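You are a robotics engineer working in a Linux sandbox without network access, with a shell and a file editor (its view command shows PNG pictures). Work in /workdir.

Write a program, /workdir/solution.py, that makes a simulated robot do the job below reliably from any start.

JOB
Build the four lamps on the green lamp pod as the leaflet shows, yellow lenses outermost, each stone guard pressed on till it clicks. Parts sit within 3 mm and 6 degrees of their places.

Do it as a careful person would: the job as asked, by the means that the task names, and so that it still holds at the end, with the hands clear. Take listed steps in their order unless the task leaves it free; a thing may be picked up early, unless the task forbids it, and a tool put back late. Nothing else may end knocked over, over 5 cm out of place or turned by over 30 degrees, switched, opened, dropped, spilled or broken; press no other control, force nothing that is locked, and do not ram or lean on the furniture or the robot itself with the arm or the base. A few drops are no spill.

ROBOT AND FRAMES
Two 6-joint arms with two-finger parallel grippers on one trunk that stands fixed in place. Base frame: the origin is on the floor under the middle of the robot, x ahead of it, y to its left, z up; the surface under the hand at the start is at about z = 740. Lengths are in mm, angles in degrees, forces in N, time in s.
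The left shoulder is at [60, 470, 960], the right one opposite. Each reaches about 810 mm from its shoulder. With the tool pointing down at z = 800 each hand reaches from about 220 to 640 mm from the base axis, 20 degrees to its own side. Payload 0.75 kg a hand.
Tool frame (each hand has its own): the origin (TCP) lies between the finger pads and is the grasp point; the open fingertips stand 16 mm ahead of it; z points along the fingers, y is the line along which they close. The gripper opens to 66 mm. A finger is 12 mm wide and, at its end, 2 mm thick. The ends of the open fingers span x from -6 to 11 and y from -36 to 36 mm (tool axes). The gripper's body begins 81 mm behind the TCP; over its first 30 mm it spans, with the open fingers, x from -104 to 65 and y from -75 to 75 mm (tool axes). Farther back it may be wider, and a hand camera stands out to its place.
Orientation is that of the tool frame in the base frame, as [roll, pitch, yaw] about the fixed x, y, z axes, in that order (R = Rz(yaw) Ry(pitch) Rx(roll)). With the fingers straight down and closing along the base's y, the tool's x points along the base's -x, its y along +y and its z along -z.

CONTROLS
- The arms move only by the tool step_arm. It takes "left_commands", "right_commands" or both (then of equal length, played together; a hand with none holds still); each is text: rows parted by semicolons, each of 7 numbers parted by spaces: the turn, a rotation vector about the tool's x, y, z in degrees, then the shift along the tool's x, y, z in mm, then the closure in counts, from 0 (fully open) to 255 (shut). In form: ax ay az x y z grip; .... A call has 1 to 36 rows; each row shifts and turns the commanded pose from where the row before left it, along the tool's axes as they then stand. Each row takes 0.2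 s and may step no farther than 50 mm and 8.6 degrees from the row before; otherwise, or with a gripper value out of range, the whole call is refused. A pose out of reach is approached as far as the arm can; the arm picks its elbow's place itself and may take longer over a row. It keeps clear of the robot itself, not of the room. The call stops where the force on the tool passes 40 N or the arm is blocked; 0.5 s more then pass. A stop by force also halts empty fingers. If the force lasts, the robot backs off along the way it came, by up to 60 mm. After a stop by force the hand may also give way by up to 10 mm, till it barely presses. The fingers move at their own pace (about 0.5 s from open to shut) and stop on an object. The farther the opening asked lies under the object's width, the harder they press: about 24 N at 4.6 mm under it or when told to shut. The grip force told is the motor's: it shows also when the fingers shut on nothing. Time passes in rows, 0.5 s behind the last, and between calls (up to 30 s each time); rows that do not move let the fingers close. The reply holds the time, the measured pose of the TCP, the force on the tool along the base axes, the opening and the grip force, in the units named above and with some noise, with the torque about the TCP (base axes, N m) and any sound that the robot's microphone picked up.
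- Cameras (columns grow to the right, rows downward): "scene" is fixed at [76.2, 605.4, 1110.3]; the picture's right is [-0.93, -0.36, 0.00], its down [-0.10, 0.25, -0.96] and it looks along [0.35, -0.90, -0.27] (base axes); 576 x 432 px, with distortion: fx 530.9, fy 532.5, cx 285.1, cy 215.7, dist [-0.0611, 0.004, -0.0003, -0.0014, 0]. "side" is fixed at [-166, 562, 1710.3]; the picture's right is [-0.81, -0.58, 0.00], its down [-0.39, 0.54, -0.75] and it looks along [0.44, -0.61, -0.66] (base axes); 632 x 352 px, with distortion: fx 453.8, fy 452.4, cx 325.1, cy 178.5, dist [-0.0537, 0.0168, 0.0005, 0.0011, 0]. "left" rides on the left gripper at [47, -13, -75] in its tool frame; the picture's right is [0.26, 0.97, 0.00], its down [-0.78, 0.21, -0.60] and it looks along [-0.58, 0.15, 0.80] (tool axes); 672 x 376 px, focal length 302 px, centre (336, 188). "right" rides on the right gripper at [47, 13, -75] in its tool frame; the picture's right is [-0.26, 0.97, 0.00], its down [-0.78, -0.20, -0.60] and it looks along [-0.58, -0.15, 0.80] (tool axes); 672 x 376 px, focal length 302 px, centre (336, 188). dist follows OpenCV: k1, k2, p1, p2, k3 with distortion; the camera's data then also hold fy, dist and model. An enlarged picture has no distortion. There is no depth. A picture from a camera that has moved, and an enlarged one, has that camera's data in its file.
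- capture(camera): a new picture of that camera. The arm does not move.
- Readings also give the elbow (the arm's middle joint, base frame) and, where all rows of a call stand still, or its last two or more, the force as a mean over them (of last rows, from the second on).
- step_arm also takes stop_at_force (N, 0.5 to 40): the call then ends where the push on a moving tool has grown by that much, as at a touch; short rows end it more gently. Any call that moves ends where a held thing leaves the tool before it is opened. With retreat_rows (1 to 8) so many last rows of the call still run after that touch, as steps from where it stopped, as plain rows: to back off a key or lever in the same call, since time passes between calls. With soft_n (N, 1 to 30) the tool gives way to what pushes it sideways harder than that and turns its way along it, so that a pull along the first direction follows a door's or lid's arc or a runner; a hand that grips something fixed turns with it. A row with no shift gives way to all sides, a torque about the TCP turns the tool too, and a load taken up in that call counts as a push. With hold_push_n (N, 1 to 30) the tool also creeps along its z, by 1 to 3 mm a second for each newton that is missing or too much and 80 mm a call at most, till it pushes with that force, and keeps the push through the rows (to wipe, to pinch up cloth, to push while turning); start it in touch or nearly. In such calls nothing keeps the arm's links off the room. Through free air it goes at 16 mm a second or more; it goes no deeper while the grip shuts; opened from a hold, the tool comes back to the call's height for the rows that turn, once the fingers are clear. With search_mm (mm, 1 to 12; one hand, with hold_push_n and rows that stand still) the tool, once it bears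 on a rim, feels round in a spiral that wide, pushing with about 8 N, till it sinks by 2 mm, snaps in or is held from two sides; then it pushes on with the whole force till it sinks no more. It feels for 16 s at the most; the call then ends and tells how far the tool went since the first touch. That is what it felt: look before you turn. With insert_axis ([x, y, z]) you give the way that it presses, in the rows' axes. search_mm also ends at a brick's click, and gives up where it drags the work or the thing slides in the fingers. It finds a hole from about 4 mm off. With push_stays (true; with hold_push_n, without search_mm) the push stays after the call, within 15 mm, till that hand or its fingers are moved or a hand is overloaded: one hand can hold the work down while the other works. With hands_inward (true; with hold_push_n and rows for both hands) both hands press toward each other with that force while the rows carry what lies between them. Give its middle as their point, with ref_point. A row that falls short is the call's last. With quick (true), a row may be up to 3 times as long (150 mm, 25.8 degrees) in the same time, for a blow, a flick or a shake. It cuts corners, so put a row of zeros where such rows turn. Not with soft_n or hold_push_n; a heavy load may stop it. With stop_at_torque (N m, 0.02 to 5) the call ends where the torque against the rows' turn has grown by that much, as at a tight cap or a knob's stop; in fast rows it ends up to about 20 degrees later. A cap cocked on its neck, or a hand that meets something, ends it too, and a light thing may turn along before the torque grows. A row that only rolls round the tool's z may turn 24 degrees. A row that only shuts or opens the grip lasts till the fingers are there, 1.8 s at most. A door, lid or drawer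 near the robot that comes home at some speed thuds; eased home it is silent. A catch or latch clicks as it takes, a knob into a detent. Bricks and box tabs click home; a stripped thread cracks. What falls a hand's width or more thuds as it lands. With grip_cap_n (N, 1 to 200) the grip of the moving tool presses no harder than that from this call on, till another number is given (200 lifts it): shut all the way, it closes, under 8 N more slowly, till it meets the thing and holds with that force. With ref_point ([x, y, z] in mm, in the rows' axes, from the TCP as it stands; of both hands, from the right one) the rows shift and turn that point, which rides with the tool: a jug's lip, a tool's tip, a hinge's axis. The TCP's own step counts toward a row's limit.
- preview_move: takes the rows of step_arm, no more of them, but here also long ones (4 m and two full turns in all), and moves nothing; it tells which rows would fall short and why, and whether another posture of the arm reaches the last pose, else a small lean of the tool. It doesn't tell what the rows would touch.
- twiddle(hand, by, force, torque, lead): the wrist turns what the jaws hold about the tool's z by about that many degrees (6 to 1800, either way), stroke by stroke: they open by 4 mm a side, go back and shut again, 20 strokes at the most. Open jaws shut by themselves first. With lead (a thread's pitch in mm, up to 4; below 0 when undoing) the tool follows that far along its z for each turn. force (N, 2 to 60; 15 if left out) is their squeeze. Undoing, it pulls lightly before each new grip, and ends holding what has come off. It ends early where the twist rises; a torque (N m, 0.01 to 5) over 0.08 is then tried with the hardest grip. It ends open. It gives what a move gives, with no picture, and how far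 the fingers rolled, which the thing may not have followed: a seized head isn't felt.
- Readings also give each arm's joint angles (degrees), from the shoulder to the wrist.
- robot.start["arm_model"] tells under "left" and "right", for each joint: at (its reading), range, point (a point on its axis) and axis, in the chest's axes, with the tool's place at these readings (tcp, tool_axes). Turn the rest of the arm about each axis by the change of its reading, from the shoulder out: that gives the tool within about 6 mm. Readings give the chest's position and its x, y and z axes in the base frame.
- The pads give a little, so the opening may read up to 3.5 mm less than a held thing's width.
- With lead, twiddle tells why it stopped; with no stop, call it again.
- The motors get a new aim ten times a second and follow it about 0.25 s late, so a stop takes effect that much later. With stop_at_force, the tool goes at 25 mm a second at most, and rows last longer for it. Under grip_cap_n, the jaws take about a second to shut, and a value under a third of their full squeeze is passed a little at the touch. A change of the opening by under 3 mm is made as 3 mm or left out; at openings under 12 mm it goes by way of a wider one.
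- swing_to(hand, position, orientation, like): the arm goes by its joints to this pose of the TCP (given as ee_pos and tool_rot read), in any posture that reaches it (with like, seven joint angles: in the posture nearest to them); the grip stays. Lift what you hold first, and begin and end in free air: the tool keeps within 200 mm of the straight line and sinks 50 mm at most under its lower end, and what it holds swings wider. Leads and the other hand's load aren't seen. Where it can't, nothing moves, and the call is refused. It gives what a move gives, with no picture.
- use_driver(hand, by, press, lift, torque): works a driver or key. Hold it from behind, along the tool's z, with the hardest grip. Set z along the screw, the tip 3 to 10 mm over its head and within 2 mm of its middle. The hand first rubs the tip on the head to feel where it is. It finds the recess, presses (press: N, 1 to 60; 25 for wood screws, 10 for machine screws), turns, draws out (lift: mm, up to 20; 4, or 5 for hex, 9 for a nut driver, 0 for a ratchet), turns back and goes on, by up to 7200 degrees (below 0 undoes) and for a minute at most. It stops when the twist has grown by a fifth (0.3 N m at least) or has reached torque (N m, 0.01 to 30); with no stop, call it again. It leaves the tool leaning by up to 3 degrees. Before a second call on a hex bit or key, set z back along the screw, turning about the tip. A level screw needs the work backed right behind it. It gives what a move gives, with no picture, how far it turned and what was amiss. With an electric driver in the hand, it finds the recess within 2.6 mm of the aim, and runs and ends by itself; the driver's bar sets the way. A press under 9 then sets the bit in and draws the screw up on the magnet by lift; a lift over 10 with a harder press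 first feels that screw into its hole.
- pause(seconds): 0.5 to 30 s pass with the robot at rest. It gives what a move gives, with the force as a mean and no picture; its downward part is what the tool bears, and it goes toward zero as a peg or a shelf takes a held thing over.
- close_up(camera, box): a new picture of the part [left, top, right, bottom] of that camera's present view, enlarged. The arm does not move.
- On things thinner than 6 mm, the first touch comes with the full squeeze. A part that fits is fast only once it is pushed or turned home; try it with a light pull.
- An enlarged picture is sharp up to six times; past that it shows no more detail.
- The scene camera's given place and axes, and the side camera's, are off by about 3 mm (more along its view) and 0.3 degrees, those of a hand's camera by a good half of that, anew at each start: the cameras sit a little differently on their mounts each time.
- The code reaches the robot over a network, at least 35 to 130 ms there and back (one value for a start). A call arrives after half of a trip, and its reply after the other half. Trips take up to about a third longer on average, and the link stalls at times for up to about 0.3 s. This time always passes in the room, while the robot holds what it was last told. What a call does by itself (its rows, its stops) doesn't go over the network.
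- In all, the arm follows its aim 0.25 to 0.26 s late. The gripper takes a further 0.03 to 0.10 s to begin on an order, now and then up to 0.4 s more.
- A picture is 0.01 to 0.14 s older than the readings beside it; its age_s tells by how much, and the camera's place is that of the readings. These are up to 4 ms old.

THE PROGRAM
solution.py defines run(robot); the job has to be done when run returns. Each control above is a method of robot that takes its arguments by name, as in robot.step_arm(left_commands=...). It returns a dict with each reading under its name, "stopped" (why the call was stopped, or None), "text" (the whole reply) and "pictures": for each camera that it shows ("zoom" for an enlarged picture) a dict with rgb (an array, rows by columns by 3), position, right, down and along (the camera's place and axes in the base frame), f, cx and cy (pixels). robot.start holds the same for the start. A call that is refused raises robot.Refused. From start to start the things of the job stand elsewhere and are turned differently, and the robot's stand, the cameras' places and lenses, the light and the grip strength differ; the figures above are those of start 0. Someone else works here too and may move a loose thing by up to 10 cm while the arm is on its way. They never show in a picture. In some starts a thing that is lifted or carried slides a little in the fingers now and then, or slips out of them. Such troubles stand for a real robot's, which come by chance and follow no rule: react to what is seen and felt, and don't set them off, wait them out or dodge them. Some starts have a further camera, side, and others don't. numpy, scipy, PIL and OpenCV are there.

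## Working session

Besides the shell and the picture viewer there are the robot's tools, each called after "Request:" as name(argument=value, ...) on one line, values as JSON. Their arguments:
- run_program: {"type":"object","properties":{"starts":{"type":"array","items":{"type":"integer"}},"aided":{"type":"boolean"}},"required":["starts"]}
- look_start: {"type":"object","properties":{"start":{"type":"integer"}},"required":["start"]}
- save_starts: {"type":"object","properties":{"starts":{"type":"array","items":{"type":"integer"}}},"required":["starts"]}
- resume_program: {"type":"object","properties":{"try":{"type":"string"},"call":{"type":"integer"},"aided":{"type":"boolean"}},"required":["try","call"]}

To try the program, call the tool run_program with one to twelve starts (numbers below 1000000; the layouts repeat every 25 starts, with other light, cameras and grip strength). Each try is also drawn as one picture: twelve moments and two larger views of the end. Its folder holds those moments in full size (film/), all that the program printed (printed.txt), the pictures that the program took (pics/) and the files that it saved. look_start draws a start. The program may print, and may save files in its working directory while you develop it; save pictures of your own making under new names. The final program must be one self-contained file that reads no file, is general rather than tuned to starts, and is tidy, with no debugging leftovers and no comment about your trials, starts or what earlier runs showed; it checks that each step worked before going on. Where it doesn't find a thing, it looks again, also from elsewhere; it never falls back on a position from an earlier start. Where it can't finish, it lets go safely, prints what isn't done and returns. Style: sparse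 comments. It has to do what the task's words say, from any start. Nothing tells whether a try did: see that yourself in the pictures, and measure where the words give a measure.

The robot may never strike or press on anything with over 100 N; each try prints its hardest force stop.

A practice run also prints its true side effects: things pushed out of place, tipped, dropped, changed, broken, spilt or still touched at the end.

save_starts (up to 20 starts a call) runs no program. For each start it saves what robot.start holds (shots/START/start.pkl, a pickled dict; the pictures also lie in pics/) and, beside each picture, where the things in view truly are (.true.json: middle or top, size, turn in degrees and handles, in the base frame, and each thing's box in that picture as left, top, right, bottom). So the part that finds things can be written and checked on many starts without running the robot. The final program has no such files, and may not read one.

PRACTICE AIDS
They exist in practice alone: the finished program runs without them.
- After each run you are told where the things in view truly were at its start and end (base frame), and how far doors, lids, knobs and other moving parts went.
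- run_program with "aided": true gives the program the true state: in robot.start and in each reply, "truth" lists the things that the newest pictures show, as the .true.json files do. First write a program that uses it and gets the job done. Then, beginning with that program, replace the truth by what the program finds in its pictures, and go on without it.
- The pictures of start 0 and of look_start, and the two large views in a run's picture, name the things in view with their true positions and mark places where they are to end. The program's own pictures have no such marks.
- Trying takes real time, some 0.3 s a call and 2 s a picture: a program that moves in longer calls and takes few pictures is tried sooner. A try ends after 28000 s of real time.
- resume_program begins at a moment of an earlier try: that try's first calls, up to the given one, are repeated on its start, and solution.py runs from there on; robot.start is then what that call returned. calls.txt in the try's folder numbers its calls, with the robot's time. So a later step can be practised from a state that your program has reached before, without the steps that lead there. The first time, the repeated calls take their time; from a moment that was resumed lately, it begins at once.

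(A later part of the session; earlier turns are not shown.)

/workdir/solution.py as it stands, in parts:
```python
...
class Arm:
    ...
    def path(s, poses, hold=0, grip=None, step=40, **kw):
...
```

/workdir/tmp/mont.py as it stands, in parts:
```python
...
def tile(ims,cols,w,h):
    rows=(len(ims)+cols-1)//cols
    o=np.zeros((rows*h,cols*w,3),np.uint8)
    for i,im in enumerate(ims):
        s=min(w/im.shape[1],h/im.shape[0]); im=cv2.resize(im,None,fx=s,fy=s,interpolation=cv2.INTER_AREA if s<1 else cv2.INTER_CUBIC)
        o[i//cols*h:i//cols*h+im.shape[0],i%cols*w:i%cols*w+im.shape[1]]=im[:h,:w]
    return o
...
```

View /workdir/tmp/a.png

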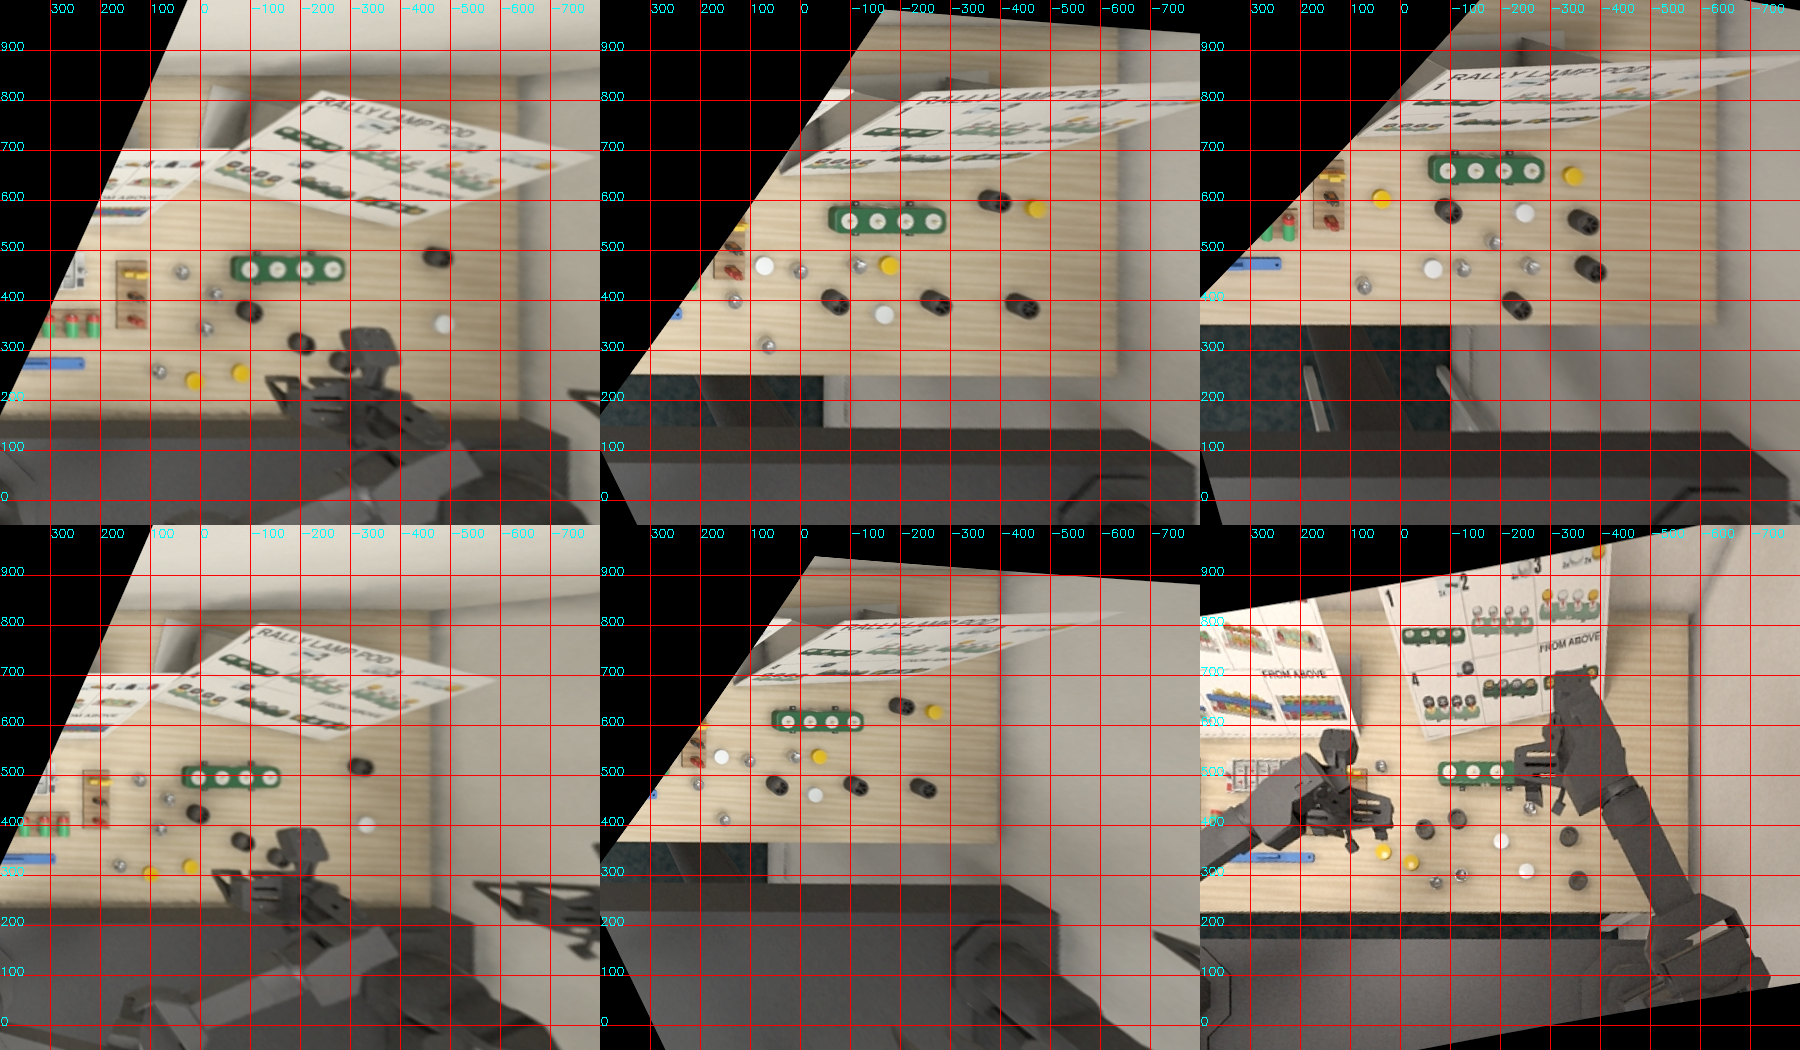

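View /workdir/tmp/b.png

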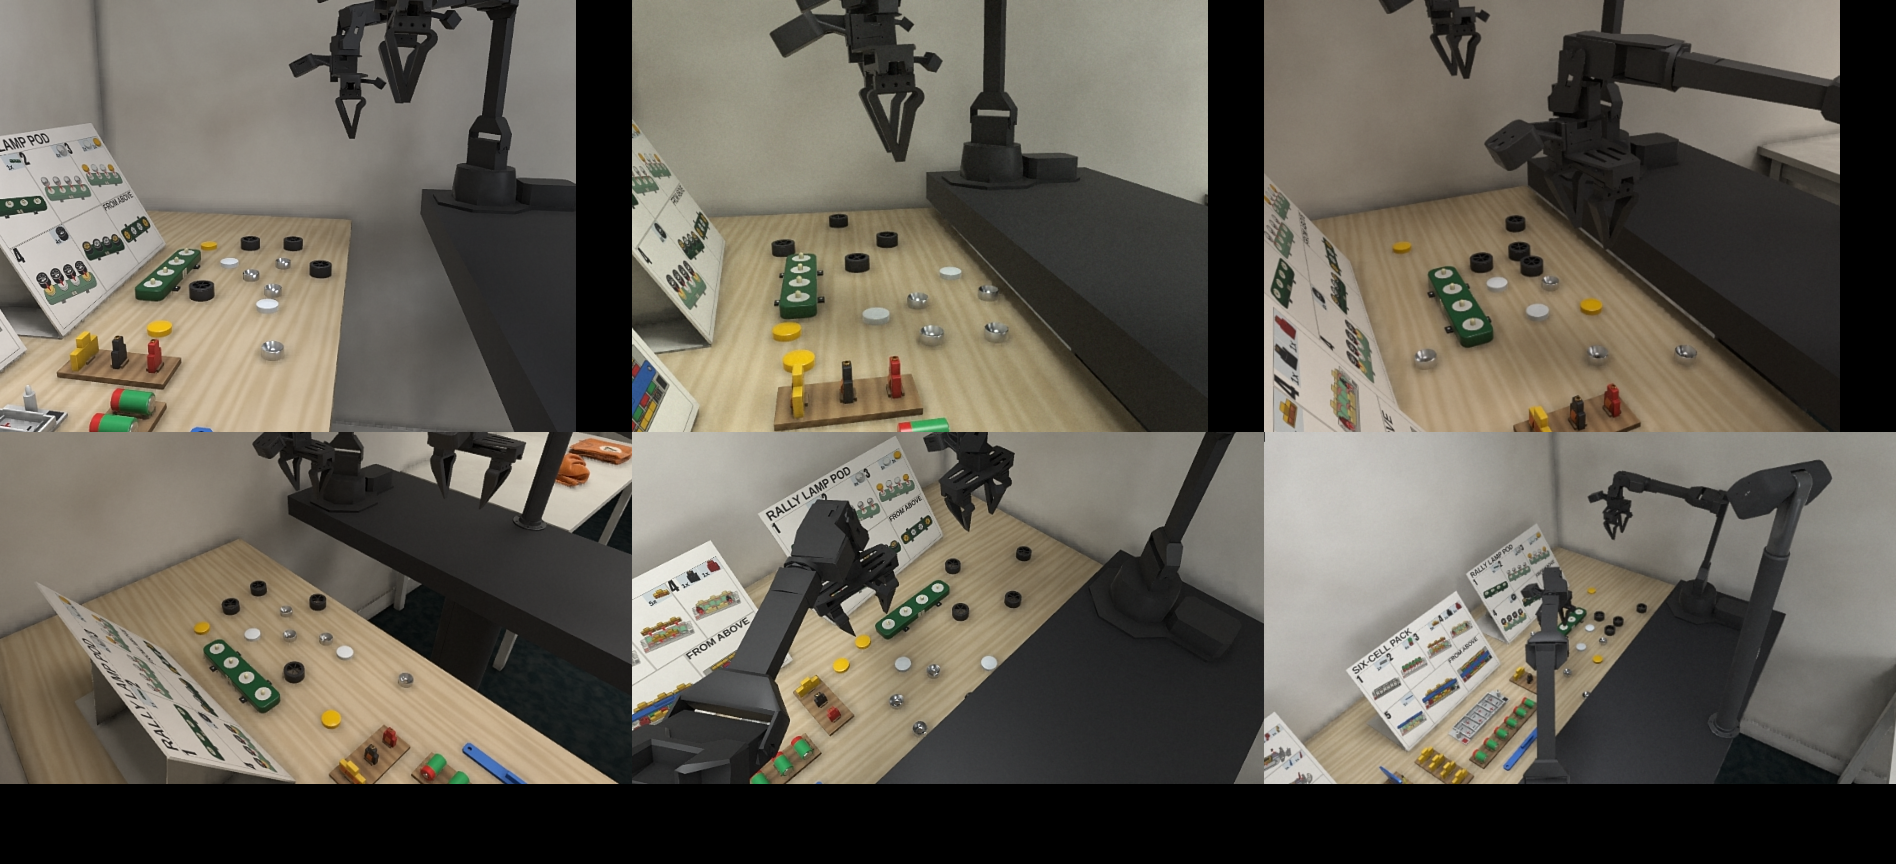

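```bash
cd /workdir; ls; ls dev tmp runs; cat dev/kin.py; cat dev/arm1.py; cat dev/base0.py
```

```text
dev
pics
runs
shots
solution.py
start0
tmp
dev:
arm1.py
base0.py
kin.py

runs:
002_start1
004_start2
005_start4
006_start4
006_start8
007_start4
007_start8
008_start29
008_start33

tmp:
a.png
b.png
lay.png
lay.py
lay2.py
m_scene.png
m_side.png
mont.py
plot.py
t1.py
t2.py
t3.py
t4.py
t5.py
t6.py
t7.py
t8.py
t9.py
import numpy as np
from scipy.spatial.transform import Rotation as Rot
J=[0,1,3,4,5,6]
def rot(v): return Rot.from_rotvec(v,degrees=True).as_matrix()
class Chain:
    def __init__(s,m,chest):
        s.at=np.array(m['at'])[J]; s.pt=np.array(m['point'])[J]+chest; a=np.array(m['axis'])[J]; s.ax=a/np.linalg.norm(a,axis=1)[:,None]
        s.tcp=np.array(m['tcp'])+chest; s.R0=Rot.from_matrix(np.array(m['tool_axes']).T).as_matrix()
    def fk(s,q,jac=False):
        R=np.eye(3); t=np.zeros(3); A=[];P=[]
        for a,p,d in zip(s.ax,s.pt,q-s.at):
            A.append(R@a);P.append(R@p+t)
            Rj=rot(a*d); t=t+R@(p-Rj@p); R=R@Rj
        p=R@s.tcp+t
        if not jac: return p,R@s.R0
        A=np.array(A);P=np.array(P)
        return p,R@s.R0,np.vstack([np.radians(np.cross(A,p-P)).T,A.T])
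    def ik(s,p,R,q):
        q=np.array(q,float)
        for i in range(30):
            p0,R0,Jm=s.fk(q,True); e=np.r_[p-p0,Rot.from_matrix(R@R0.T).as_rotvec(degrees=True)]
            d=np.linalg.solve(Jm.T@Jm+1e-4*np.eye(6),Jm.T@e); q+=d*min(1,20/max(1e-9,abs(d).max()))
            if abs(d).max()<1e-4: break
        return q
import pickle, cv2
np.set_printoptions(precision=2, suppress=True, linewidth=200)
def attitude(az, lean):
    return (Rot.from_euler('z', az, degrees=True) * Rot.from_euler('y', 180 - lean, degrees=True)).as_matrix()
def rv(R): return Rot.from_matrix(R).as_rotvec(degrees=True)
class Arm:
    def __init__(s, robot, side, log):
        s.robot, s.side, s.log = robot, side, log
        s.ch = Chain(robot.start['arm_model'][side], np.array(robot.start['chest position']))
        s.sh = s.ch.pt[1]
        s.read(robot.start); s.cp, s.cR = s.p.copy(), s.R.copy(); s.grip = 0; s.qc = s.q.copy()
        s.band = np.array([.7, 1.7, 1.2, .4, .4, .7]); s.mid = np.zeros(6)
    def read(s, r):
        s.r = r; k = s.side
        s.p = np.array(r[k + '_ee_pos'], float); s.R = Rot.from_euler('xyz', r[k + '_tool_rot'], degrees=True).as_matrix()
        s.f = np.array(r[k + '_force']); s.w = r[k + '_width']; s.q = s.ch.ik(s.p, s.R, np.array(r[k + '_joint angles'])[J])
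    def az(s, p): return np.degrees(np.arctan2(p[1] - s.sh[1], p[0] - s.sh[0]))
    def path(s, poses, hold=0, grip=None, step=40, **kw):
        if grip is not None: s.grip = grip
        rows = []
        for p, R in poses:
            v = rv(s.cR.T @ R); d = np.array(p, float) - s.cp
            n = int(max(1, np.ceil(np.linalg.norm(d) / step), np.ceil(np.linalg.norm(v) / 8)))
            Rk = s.cR
            for i in range(n):
                rows.append([*(v / n), *(Rk.T @ d / n), s.grip]); Rk = Rk @ rot(v / n)
            s.cp, s.cR = np.array(p, float), R
        rows += [[0] * 6 + [s.grip]] * hold
        txt = ';'.join(' '.join('%.3f' % v for v in r[:6]) + ' %d' % r[6] for r in rows)
        q0 = s.q
        r = s.robot.step_arm(**{s.side + '_commands': txt}, **kw)
        s.read(r); s.qc = s.ch.ik(s.cp, s.cR, s.q)
        s.log.append(('move', s.side, s.cp.copy(), s.cR.copy(), r))
        dq = s.q - q0; lag = s.qc - s.q
        moved = abs(dq) > .12
        s.mid = np.where(moved, lag - np.sign(dq) * s.band / 2, np.clip(s.mid, lag - s.band / 2, lag + s.band / 2))
        return r
    def go(s, p, R=None, **kw): return s.path([(p, s.cR if R is None else R)], **kw)
    def nudge(s, p, R, hold=2):
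        qd = s.ch.ik(p, R, s.q); e = qd - s.q
        qc = np.where(abs(e) > [.03, .04, .04, .2, .1, .3], qd + s.mid + np.sign(e) * s.band / 2, np.clip(s.qc, s.q + s.mid - .35 * s.band, s.q + s.mid + .35 * s.band))
        s.go(*s.ch.fk(qc), hold=hold)
    def show(s, tag=''):
        extra = {k: v for k, v in s.r.items() if not (k.startswith(('left_', 'right_', 'chest', 'right joints', 'left joints')) or k in ('text', 'truth', 'pictures', 'time')) and v is not None}
        print(tag, 't', s.r['time'], 'p', s.p, 'err', s.p - s.cp, 'f', s.f, 'w', s.w, extra)
    def snap(s, cam=None, box=None):
        r = s.robot.close_up(camera=cam or s.side, box=box) if box else s.robot.capture(camera=cam or s.side)
        s.log.append(('pic', cam or s.side, s.q.copy(), (s.p, s.R), r)); return list(r['pictures'].values())[0]
    def aim(s, T, dist, az, lean, v=-22):
        R = attitude(az, lean); sg = 1 if s.side == 'right' else -1
        cam = np.array([47, 13 * sg, -75.]); al = np.array([-.58, -.15 * sg, .8]); dn = np.array([-.78, -.2 * sg, -.6])
        ray = al * np.cos(np.radians(v)) + dn * np.sin(np.radians(v))
        return np.array(T) - R @ (cam + ray * dist), R
import numpy as np, pickle, cv2
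from scipy.spatial.transform import Rotation as Rot
np.set_printoptions(precision=2, suppress=True, linewidth=200)
SH = {'right': np.array([60., -470, 960]), 'left': np.array([60., 470, 960])}
def attitude(az, lean):
    return (Rot.from_euler('z', az, degrees=True) * Rot.from_euler('y', 180 - lean, degrees=True)).as_matrix()
class Arm:
    def __init__(s, robot, side, log):
        s.robot, s.side, s.log = robot, side, log
        s.read(robot.start); s.cp, s.cR = s.p.copy(), s.R.copy(); s.grip = 0
    def read(s, r):
        s.r = r; k = s.side
        s.p = np.array(r[k + '_ee_pos'], float); s.R = Rot.from_euler('xyz', r[k + '_tool_rot'], degrees=True).as_matrix()
        s.f = np.array(r[k + '_force']); s.w = r[k + '_width']; s.q = np.array(r[k + '_joint angles'])
    def go(s, p, R=None, step=30, hold=0, grip=None, **kw):
        R = s.cR if R is None else R
        if grip is not None: s.grip = grip
        rv = Rot.from_matrix(s.cR.T @ R).as_rotvec(degrees=True); d = np.array(p, float) - s.cp
        n = int(max(1, np.ceil(np.linalg.norm(d) / step), np.ceil(np.linalg.norm(rv) / 7)))
        rows = []; Rk = s.cR
        for i in range(n):
            rows.append([*(rv / n), *(Rk.T @ d / n), s.grip]); Rk = Rk @ Rot.from_rotvec(rv / n, degrees=True).as_matrix()
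        rows += [[0] * 6 + [s.grip]] * hold
        txt = ';'.join(' '.join('%.3f' % v for v in r[:6]) + ' %d' % r[6] for r in rows)
        r = s.robot.step_arm(**{s.side + '_commands': txt}, **kw)
        s.cp, s.cR = np.array(p, float), R; s.read(r)
        s.log.append(('move', s.side, s.cp.copy(), s.cR.copy(), r))
        return r
    def show(s, tag=''):
        extra = {k: v for k, v in s.r.items() if not (k.startswith(('left_', 'right_', 'chest', 'right joints', 'left joints')) or k in ('text', 'truth', 'pictures', 'time')) and v is not None}
        print(tag, 't', s.r['time'], 'cmd', s.cp, 'err', s.p - s.cp, 'rot', Rot.from_matrix(s.R @ s.cR.T).as_rotvec(degrees=True), 'f', s.f, 'w', s.w, 'q', s.q, extra)
    def snap(s, cam=None):
        r = s.robot.capture(camera=cam or s.side); s.log.append(('pic', cam or s.side, s.cp.copy(), s.cR.copy(), r)); return r
```

View /workdir/start0/pics/000_side.png

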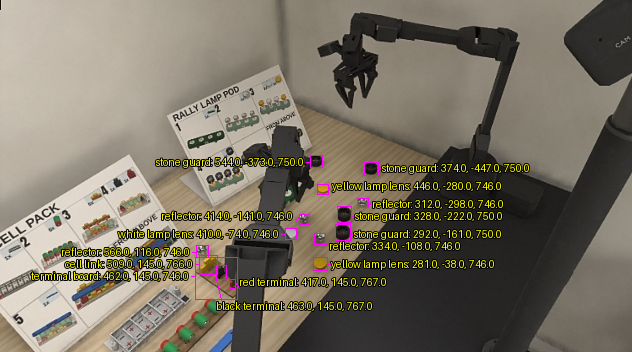

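View /workdir/start0/pics/000_right.png

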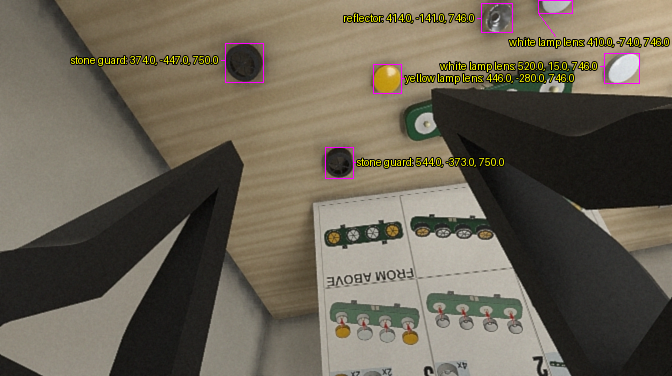

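```bash
cd /workdir; ls runs/006_start4 runs/006_start4/pics | head -120; cat tmp/mont.py; cat tmp/t8.py; cat solution.py | tail -60
```

```text
runs/006_start4:
calls.txt
film
film.png
log.pkl
pics
printed.txt
solution.py

runs/006_start4/pics:
000_left.json
000_left.png
000_right.json
000_right.png
000_scene.json
000_scene.png
000_side.json
000_side.png
004_right.json
004_right.png
006_right.json
006_right.png
009_right.json
009_right.png
011_right.json
011_right.png
014_right.json
014_right.png
016_right.json
016_right.png
018_right.json
018_right.png
021_right.json
021_right.png
023_right.json
023_right.png
026_right.json
026_right.png
028_right.json
028_right.png
031_right.json
031_right.png
033_right.json
033_right.png
035_right.json
035_right.png
038_right.json
038_right.png
040_right.json
040_right.png
042_right.json
042_right.png
045_right.json
045_right.png
047_right.json
047_right.png
050_right.json
050_right.png
052_right.json
052_right.png
054_right.json
054_right.png
057_right.json
057_right.png
059_right.json
059_right.png
061_right.json
061_right.png
064_right.json
064_right.png
066_right.json
066_right.png
072_right.json
072_right.png
078_right.json
078_right.png
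079_zoom.json
079_zoom.png
082_right.json
082_right.png
088_right.json
088_right.png
094_right.json
094_right.png
095_zoom.json
095_zoom.png
098_right.json
098_right.png
104_right.json
104_right.png
110_right.json
110_right.png
111_zoom.json
111_zoom.png
114_right.json
114_right.png
120_right.json
120_right.png
126_right.json
126_right.png
127_zoom.json
127_zoom.png
import pickle,cv2,numpy as np,sys
def tile(ims,cols,w,h):
    rows=(len(ims)+cols-1)//cols
    o=np.zeros((rows*h,cols*w,3),np.uint8)
    for i,im in enumerate(ims):
        s=min(w/im.shape[1],h/im.shape[0]); im=cv2.resize(im,None,fx=s,fy=s,interpolation=cv2.INTER_AREA if s<1 else cv2.INTER_CUBIC)
        o[i//cols*h:i//cols*h+im.shape[0],i%cols*w:i%cols*w+im.shape[1]]=im[:h,:w]
    return o
if __name__=='__main__':
  for cam in ['scene','side']:
    ims=[]
    for s in range(12):
        d=pickle.load(open(f'shots/{s}/start.pkl','rb'))
        if cam in d['pictures']:
            im=d['pictures'][cam]['rgb'][:,:,::-1].copy(); cv2.putText(im,str(s),(5,25),0,.8,(0,0,255),2); ims.append(im)
    cv2.imwrite(f'tmp/m_{cam}.png',tile(ims,3,600,432 if cam=='scene' else 352))
import sys
sys.path[:0]=['dev','tmp']
from t7 import *
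def cam(ch,d,x,mode):
    dq=x[:6].copy()
    if 'f' in mode: dq+=x[12:18]*d['tau']
    if 'b' in mode: dq[3:]+=x[18:21]*np.tanh(d['tau'][3:]/.02)
    p,R=ch.fk(d['q']+dq); A=R@d['fk'][1].T
    return d['R']@(A@d['fk'][1]@rot(x[9:12])@d['fk'][1].T).T, p+A@(d['t']-d['fk'][0])+R@x[6:9]
def res2(d,R,t,x,px):
    X,s=back(d['p'],R,t,d['uv'],760+x[23]); C=np.c_[np.full(len(X),px),-160+d['k']*(54+x[21])]
    return (np.linalg.norm(X-C,axis=1)-15-x[22])*d['p']['f']/s
def track(d,R,t,px,L):
    a=np.linspace(0,2*np.pi,48,endpoint=False); o=np.c_[np.cos(a),np.sin(a),0*a]; im=cv2.GaussianBlur(d['p']['rgb'].astype(np.float32),(0,0),.6); U=[];K=[]
    for k in (-1.5,-.5,.5,1.5):
        c=np.array([px,-160+54*k,760]); uv=proj(d['p'],R,t,c+15*o); tg=np.roll(uv,-1,0)-np.roll(uv,1,0); n=np.c_[tg[:,1],-tg[:,0]]; n/=np.linalg.norm(n,axis=1)[:,None]; n*=np.sign((n*(uv-uv.mean(0))).sum(1))[:,None]
        s=np.arange(-L-2,L+2.01,.25); P=samp(im,uv[:,None]+n[:,None]*s[None,:,None]); dd=P[:,:-4,0]-P[:,4:,0]; i=np.clip(dd.argmax(1),8,len(s)-13); r=np.arange(48)
        w=np.clip(dd-.5*dd.max(1,keepdims=True),0,None)*(abs(np.arange(dd.shape[1])-i[:,None])<8); off=(w*s[2:-2]).sum(1)/(w.sum(1)+1e-6); out=P[r,i+10]; inn=P[r,i-6]
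        ok=(dd.max(1)>20)&(out[:,1]>out[:,0]+12)&(inn[:,2]>90)&(uv[:,0]>5)&(uv[:,0]<666)&(uv[:,1]>5)&(uv[:,1]<370)
        if ok.sum()>12: U.append((uv+n*off[:,None])[ok]); K.append(np.full(ok.sum(),k))
    if U: d['uv']=np.vstack(U); d['k']=np.concatenate(K)
    return len(U)
for run,px in (('006_start4',515),('006_start8',565)):
    D,ch=extract(run,px)
    for d in D: d['fk']=ch.fk(d['q']); d['tau']=grav(ch,d['q']); d['k']=(d['C'][:,1]+160)/52
    pri=np.r_[[3]*6,[2]*3,[.3]*3,[.5,.5,.5,3,3,3],[1]*3,2,1,2]
    def fit(D,mode,x0): return least_squares(lambda x:np.r_[np.concatenate([res2(d,*cam(ch,d,x,mode),x,px) for d in D]),x/pri*.5],x0,loss='soft_l1',f_scale=.3)
    x=fit(D,'f',np.zeros(24)).x
    log=pickle.load(open(f'runs/{run}/log.pkl','rb')); A=[]
    for k,side,q,pose,r in [l for l in log if l[0]=='pic'][:26]:
        p=r['pictures']['right']; A.append(dict(p=p,R=Rot.from_matrix([p['right'],p['down'],p['along']]).as_matrix(),t=p['position'],q=q,fk=ch.fk(q),tau=grav(ch,q)))
    for L in (6,3):
        D=[d for d in A if track(d,*cam(ch,d,x,'f'),px,L)>=2]; x=fit(D,'f',x).x
    print(run,len(D))
    for mode in ('fb',):
        r=fit(D,mode,x); print(repr(mode),'cost %.1f'%r.cost,'%.3f'%np.median(abs(r.fun)),r.x)
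    x=r.x; tot=0
    for d in D:
        R,t=cam(ch,d,x,mode); c=np.array([px,-160,760])
        f=least_squares(lambda y:res2(d,R@rot(y[3:]).T,t+y[:3],x,px),np.zeros(6),loss='soft_l1',f_scale=.3); tot+=f.cost
        Rf=R@rot(f.x[3:]).T; tf=t+f.x[:3]
        if run.endswith('8'): print(d['q'].round(),d['tau'][3:],'pod diff',R@(c-t)-Rf@(c-tf),'rot',f.x[3:])
    print('free',tot)
    prev=None; dirs={}
    for l in log:
        if l[0]=='pic':
            if prev is not None: dirs[tuple(l[2])]=np.sign(l[2]-prev)
            prev=l[2]
    for d in D: d['dir']=dirs.get(tuple(d['q']),np.zeros(6))
    pri2=np.r_[pri,[.5]*6,[.02]*6,[.02]]
    for nm,m in (('backlash',np.r_[[1]*6,[0]*7]),('gain',np.r_[[0]*6,[1]*6,0]),('focal',np.r_[[0]*12,1]),('all',np.ones(13))):
        def F(x):
            y=x[24:]*m; o=[]
            for d in D:
                z=x[:24].copy(); z[:6]+=y[:6]*d['dir']+y[6:12]*(d['q']-[35,30,75,0,65,0]); e=dict(d,p=dict(d['p'],f=d['p']['f']*(1+y[12])))
                o.append(res2(e,*cam(ch,e,z,'f'),z,px))
            return np.r_[np.concatenate(o),x/pri2*.5]
        r=least_squares(F,np.r_[fit(D,'',np.zeros(24)).x if 0 else x[:24],np.zeros(13)],loss='soft_l1',f_scale=.3,max_nfev=25,x_scale=pri2); print(nm,'%.1f'%r.cost,r.x[:18],r.x[21:24],r.x[24:30],r.x[30:]*100)
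            n = int(max(1, np.ceil(np.linalg.norm(d) / step), np.ceil(np.linalg.norm(v) / 8)))
            Rk = s.cR
            for i in range(n):
                rows.append([*(v / n), *(Rk.T @ d / n), s.grip]); Rk = Rk @ rot(v / n)
            s.cp, s.cR = np.array(p, float), R
        rows += [[0] * 6 + [s.grip]] * hold
        txt = ';'.join(' '.join('%.3f' % v for v in r[:6]) + ' %d' % r[6] for r in rows)
        q0 = s.q
        r = s.robot.step_arm(**{s.side + '_commands': txt}, **kw)
        s.read(r); s.qc = s.ch.ik(s.cp, s.cR, s.q)
        s.log.append(('move', s.side, s.cp.copy(), s.cR.copy(), r))
        dq = s.q - q0; lag = s.qc - s.q
        moved = abs(dq) > .12
        s.mid = np.where(moved, lag - np.sign(dq) * s.band / 2, np.clip(s.mid, lag - s.band / 2, lag + s.band / 2))
        return r
    def go(s, p, R=None, **kw): return s.path([(p, s.cR if R is None else R)], **kw)
    def nudge(s, p, R, hold=2):
        qd = s.ch.ik(p, R, s.q); e = qd - s.q
        qc = np.where(abs(e) > [.03, .04, .04, .2, .1, .3], qd + s.mid + np.sign(e) * s.band / 2, np.clip(s.qc, s.q + s.mid - .35 * s.band, s.q + s.mid + .35 * s.band))
        s.go(*s.ch.fk(qc), hold=hold)
    def show(s, tag=''):
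        extra = {k: v for k, v in s.r.items() if not (k.startswith(('left_', 'right_', 'chest', 'right joints', 'left joints')) or k in ('text', 'truth', 'pictures', 'time')) and v is not None}
        print(tag, 't', s.r['time'], 'p', s.p, 'err', s.p - s.cp, 'f', s.f, 'w', s.w, extra)
    def snap(s, cam=None, box=None):
        r = s.robot.close_up(camera=cam or s.side, box=box) if box else s.robot.capture(camera=cam or s.side)
        s.log.append(('pic', cam or s.side, s.q.copy(), (s.p, s.R), r)); return list(r['pictures'].values())[0]
    def aim(s, T, dist, az, lean, v=-22):
        R = attitude(az, lean); sg = 1 if s.side == 'right' else -1
        cam = np.array([47, 13 * sg, -75.]); al = np.array([-.58, -.15 * sg, .8]); dn = np.array([-.78, -.2 * sg, -.6])
        ray = al * np.cos(np.radians(v)) + dn * np.sin(np.radians(v))
        return np.array(T) - R @ (cam + ray * dist), R
def run(robot):
    log = [('start', None, None, None, robot.start)]
    R, L = Arm(robot, 'right', log), Arm(robot, 'left', log)
    rng = np.random.default_rng(1)
    def fmt(E): return ' '.join('(%.1f %.1f %.1f)' % tuple(e) for e in E)
    try:
        L.go([350, 330, 1000])
        for g in ([515, -90, 812.], [470, -240, 812.]):
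            g = np.array(g); az = R.az(g); Rm = attitude(az, 15); B = rot([0, 0, az])
            R.go(g + [0, 0, 40], Rm, hold=2)
            for name, back in (('out', [8, -8, 8]), ('in', [-8, -8, 8])):
                E = []; E2 = []
                for i in range(6):
                    t = g + rng.uniform(-2, 2, 3); b = B @ back
                    R.path([(R.cp + [0, 0, 18], Rm), (t + b * 1.5 + [0, 0, 8], Rm)] + [(t + b * k, Rm) for k in (1.5, 1, .6, .35, .2, .1, .05, 0)], hold=2)
                    E.append((R.p - t) @ B); R.go(R.cp); E2.append((R.p - t) @ B)
                print(name, fmt(E)); print('  then', fmt(E2))
                p0 = R.p; E = []
                for i in range(8):
                    R.go(R.cp - [0, 0, 1.5]); E.append((R.p - p0) @ B)
                print('  down', fmt(E))
            for i in range(3):
                R.go(g + [0, 0, 45], Rm); R.go(g + [0, 0, 22], Rm, hold=1); t = g + rng.uniform(-2, 2, 3); E = [(R.p - t) @ B]
                for k in range(12):
                    e = (t - R.p) @ B
                    R.go(R.cp + B @ [e[0], e[1], -2.5]); E.append((R.p - t) @ B)
                print('integ', fmt(E))
    finally:
        pickle.dump(log, open('log.pkl', 'wb'))
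```

```bash
cd /workdir; python -c "
import sys; sys.path[:0]=['tmp']
from mont import *
ims=[cv2.imread(f'runs/006_start4/pics/{n}.png') for n in ['079_zoom','095_zoom','111_zoom','127_zoom','066_right','078_right']]
cv2.imwrite('tmp/a.png',tile(ims,2,672,376))
"; cat runs/006_start4/solution.py | sed -n '/^def run/,$p'; cat tmp/t7.py
```

```text
def run(robot):
    log = [('start', None, None, None, robot.start)]
    R, L = Arm(robot, 'right', log), Arm(robot, 'left', log)
    T = robot.start['truth']
    px = [t['centre'][0] + 98 for t in T if t['name'] == 'red terminal'][0]
    pod = np.array([px, -160, 760.])
    rng = np.random.default_rng(px.__int__())
    try:
        L.go([350, 330, 1000])
        n = 0
        while n < 26:
            p, Rm = R.aim(pod + [0, rng.uniform(-40, 40), 0], rng.uniform(150, 380), rng.uniform(-25, 70), rng.uniform(-20, 40))
            q = R.ch.ik(p, Rm, R.q)
            if np.linalg.norm(R.ch.fk(q)[0] - p) > .1 or q[1] > 66 or q[2] < 25 or abs(q[4]) < 15 or abs(q[3]) > 70 or p[2] < 815 or p[0] > px + 20: continue
            R.go(p, Rm, hold=3); R.snap(); n += 1
        for name in ('reflector', 'yellow lamp lens', 'white lamp lens', 'stone guard'):
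            c = np.array(min((t['centre'] for t in T if t['name'] == name), key=lambda c: abs(np.hypot(c[0] - 60, c[1] + 470) - 480)))
            Rm = attitude(R.az(c), 15)
            R.go([*c[:2], 860], Rm, hold=1); R.snap()
            for z in (800, 785):
                errs = []
                for i in range(4):
                    R.nudge([*c[:2], z], Rm); errs.append(R.p - [*c[:2], z])
                print(name, z, *errs); R.snap()
            R.snap(box=[236, 0, 436, 140])
            R.go([*c[:2], 860], Rm)
        for i in range(8):
            g = np.array([*c[:2], 850]) + rng.uniform(-2, 2, 3); errs = []
            for i in range(4):
                R.nudge(g, Rm); errs.append(R.p - g)
            print('small', *errs)
    finally:
        pickle.dump(log, open('log.pkl', 'wb'))
import sys,pickle,numpy as np,cv2,itertools
sys.path[:0]=['dev','tmp']
from kin import *
from scipy.optimize import least_squares
np.set_printoptions(precision=2,suppress=True,linewidth=200)
def samp(im,uv): 
    return cv2.remap(im,uv[...,0].astype(np.float32),uv[...,1].astype(np.float32),cv2.INTER_LINEAR,borderMode=cv2.BORDER_REPLICATE)
def proj(p,R,t,X):
    c=(X-t)@R.T; return c[...,:2]/c[...,2:]*p['f']+[p['cx']-.5,p['cy']-.5]
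def back(p,R,t,uv,z):
    v=np.c_[(uv+.5-[p['cx'],p['cy']])/p['f'],np.ones(len(uv))]@R; s=(z-t[2])/v[:,2]; return t[:2]+s[:,None]*v[:,:2],s
def extract(run,px):
  log=pickle.load(open(f'runs/{run}/log.pkl','rb')); out=[]
  C=np.array([[px,-160+52*k,760] for k in(-1.5,-.5,.5,1.5)])
  for k,side,q,pose,r in [l for l in log if l[0]=='pic'][:26]:
    p=r['pictures']['right']; im=p['rgb'].astype(np.float32); R=np.array([p['right'],p['down'],p['along']]); R=Rot.from_matrix(R).as_matrix(); t=p['position']
    g=((im[...,1]>1.35*im[...,0]+3)&(im[...,1]>1.1*im[...,2])).astype(np.uint8)
    cs,h=cv2.findContours(g,cv2.RETR_CCOMP,cv2.CHAIN_APPROX_NONE); cen=[]
    for c,hh in zip(cs,h[0]):
        if hh[3]>=0 and len(c)>20:
            X,s=back(p,R,t,c[:,0].astype(float),760); (cx,cy),rad=cv2.minEnclosingCircle(X.astype(np.float32))
            if 12<rad<21 and abs(cx-px)<45 and abs(cy+160)<125 and s.min()>0: cen.append((cy,cx,c[:,0]))
    cen.sort(key=lambda c:c[0])
    if len(cen)!=4: continue
    pts=[]
    for c in cen:
        uv=c[2].astype(float); n=uv-uv.mean(0); n/=np.linalg.norm(n,axis=1)[:,None]
        s=np.arange(-3,3.01,.25); pr=samp(cv2.GaussianBlur(im[...,0],(0,0),.6),uv[:,None]+n[:,None]*s[None,:,None]); d=pr[:,:-4]-pr[:,4:]
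        w=np.clip(d-.5*d.max(1,keepdims=True),0,None); o=(w*s[2:-2]).sum(1)/(w.sum(1)+1e-6); pts.append(uv+n*o[:,None])
    out.append(dict(p=p,R=R,t=t,q=q,pose=pose,uv=np.vstack(pts),C=np.vstack([np.tile(C[i,:2],(len(a),1)) for i,a in enumerate(pts)])))
  st=log[0][4]
  return out,Chain(st['arm_model']['right'],np.array(st['chest position']))
def resid(d,R,t,rad=14.55,dp=(0,0,0,0)):
    X,s=back(d['p'],R,t,d['uv'],760+dp[3]); c0=np.array([d['C'][0,0],-160]); C=(d['C']-c0)@rot([0,0,dp[2]])[:2,:2].T+c0+dp[:2]
    return (np.linalg.norm(X-C,axis=1)-rad)*d['p']['f']/s
def grav(ch,q):
    p,R,Jm=ch.fk(q,True); tau=np.zeros(6)
    # rough masses at elbow, wrist, hand
    Rr=np.eye(3); t=np.zeros(3);A=[];P=[]
    for a,pp,dd in zip(ch.ax,ch.pt,q-ch.at):
        A.append(Rr@a);P.append(Rr@pp+t); Rj=rot(a*dd); t=t+Rr@(pp-Rj@pp); Rr=Rr@Rj
    M=[(1,.8,P[1]*.3+P[2]*.7),(2,.35,P[2]*.5+P[3]*.5),(3,.4,P[3]*.4+P[4]*.6),(4,.15,P[5]),(5,.6,p+R@[-8,0,-110])]
    for j in range(6):
        for k,m,c in M:
            if k>=j: tau[j]+=A[j]@np.cross((c-P[j])/1000,[0,0,-9.81*m])
    return tau
if __name__=='__main__':
 for run,px in (('006_start4',515),('006_start8',565)):
    D,ch=extract(run,px); print(run,len(D))
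    free=[least_squares(lambda x:resid(d,d['R']@rot(x[3:]).T,d['t']+x[:3]),np.zeros(6),loss='soft_l1',f_scale=.3) for d in D]
    print('free cost',sum(f.cost for f in free),np.median(abs(np.concatenate([f.fun for f in free]))))
    for d in D: d['fk']=ch.fk(d['q']); d['tau']=grav(ch,d['q'])
    def cam(d,x,mode):
        dq=x[:6].copy()
        if 'f' in mode: dq+=x[12:18]*d['tau']
        if 'b' in mode: dq[3:]+=x[18:21]*np.tanh(d['tau'][3:]/.02)
        p,R=ch.fk(d['q']+dq); A=R@d['fk'][1].T
        return d['R']@(A@d['fk'][1]@rot(x[9:12])@d['fk'][1].T).T, p+A@(d['t']-d['fk'][0])+R@x[6:9]
    for mode in ('','f','fb'):
        pri=np.r_[[3]*6,[2]*3,[.3]*3,[.5,.5,.5,3,3,3],[1]*3]
        def F(x): return np.r_[np.concatenate([resid(d,*cam(d,x,mode)) for d in D]),x/pri*.5]
        r=least_squares(F,np.zeros(21),loss='soft_l1',f_scale=.3)
        print(repr(mode),'cost %.1f'%r.cost,'%.3f'%np.median(abs(r.fun)),r.x)
    for d,f in zip(D,free):
        R,t=cam(d,r.x,mode); Rf=d['R']@rot(f.x[3:]).T; tf=d['t']+f.x[:3]; c=np.array([px,-160,760])
        print(d['q'].round(),d['tau'][3:],'pod diff in cam',R@(c-t)-Rf@(c-tf),'rot',Rot.from_matrix(Rf.T@R).as_rotvec(degrees=True))
```

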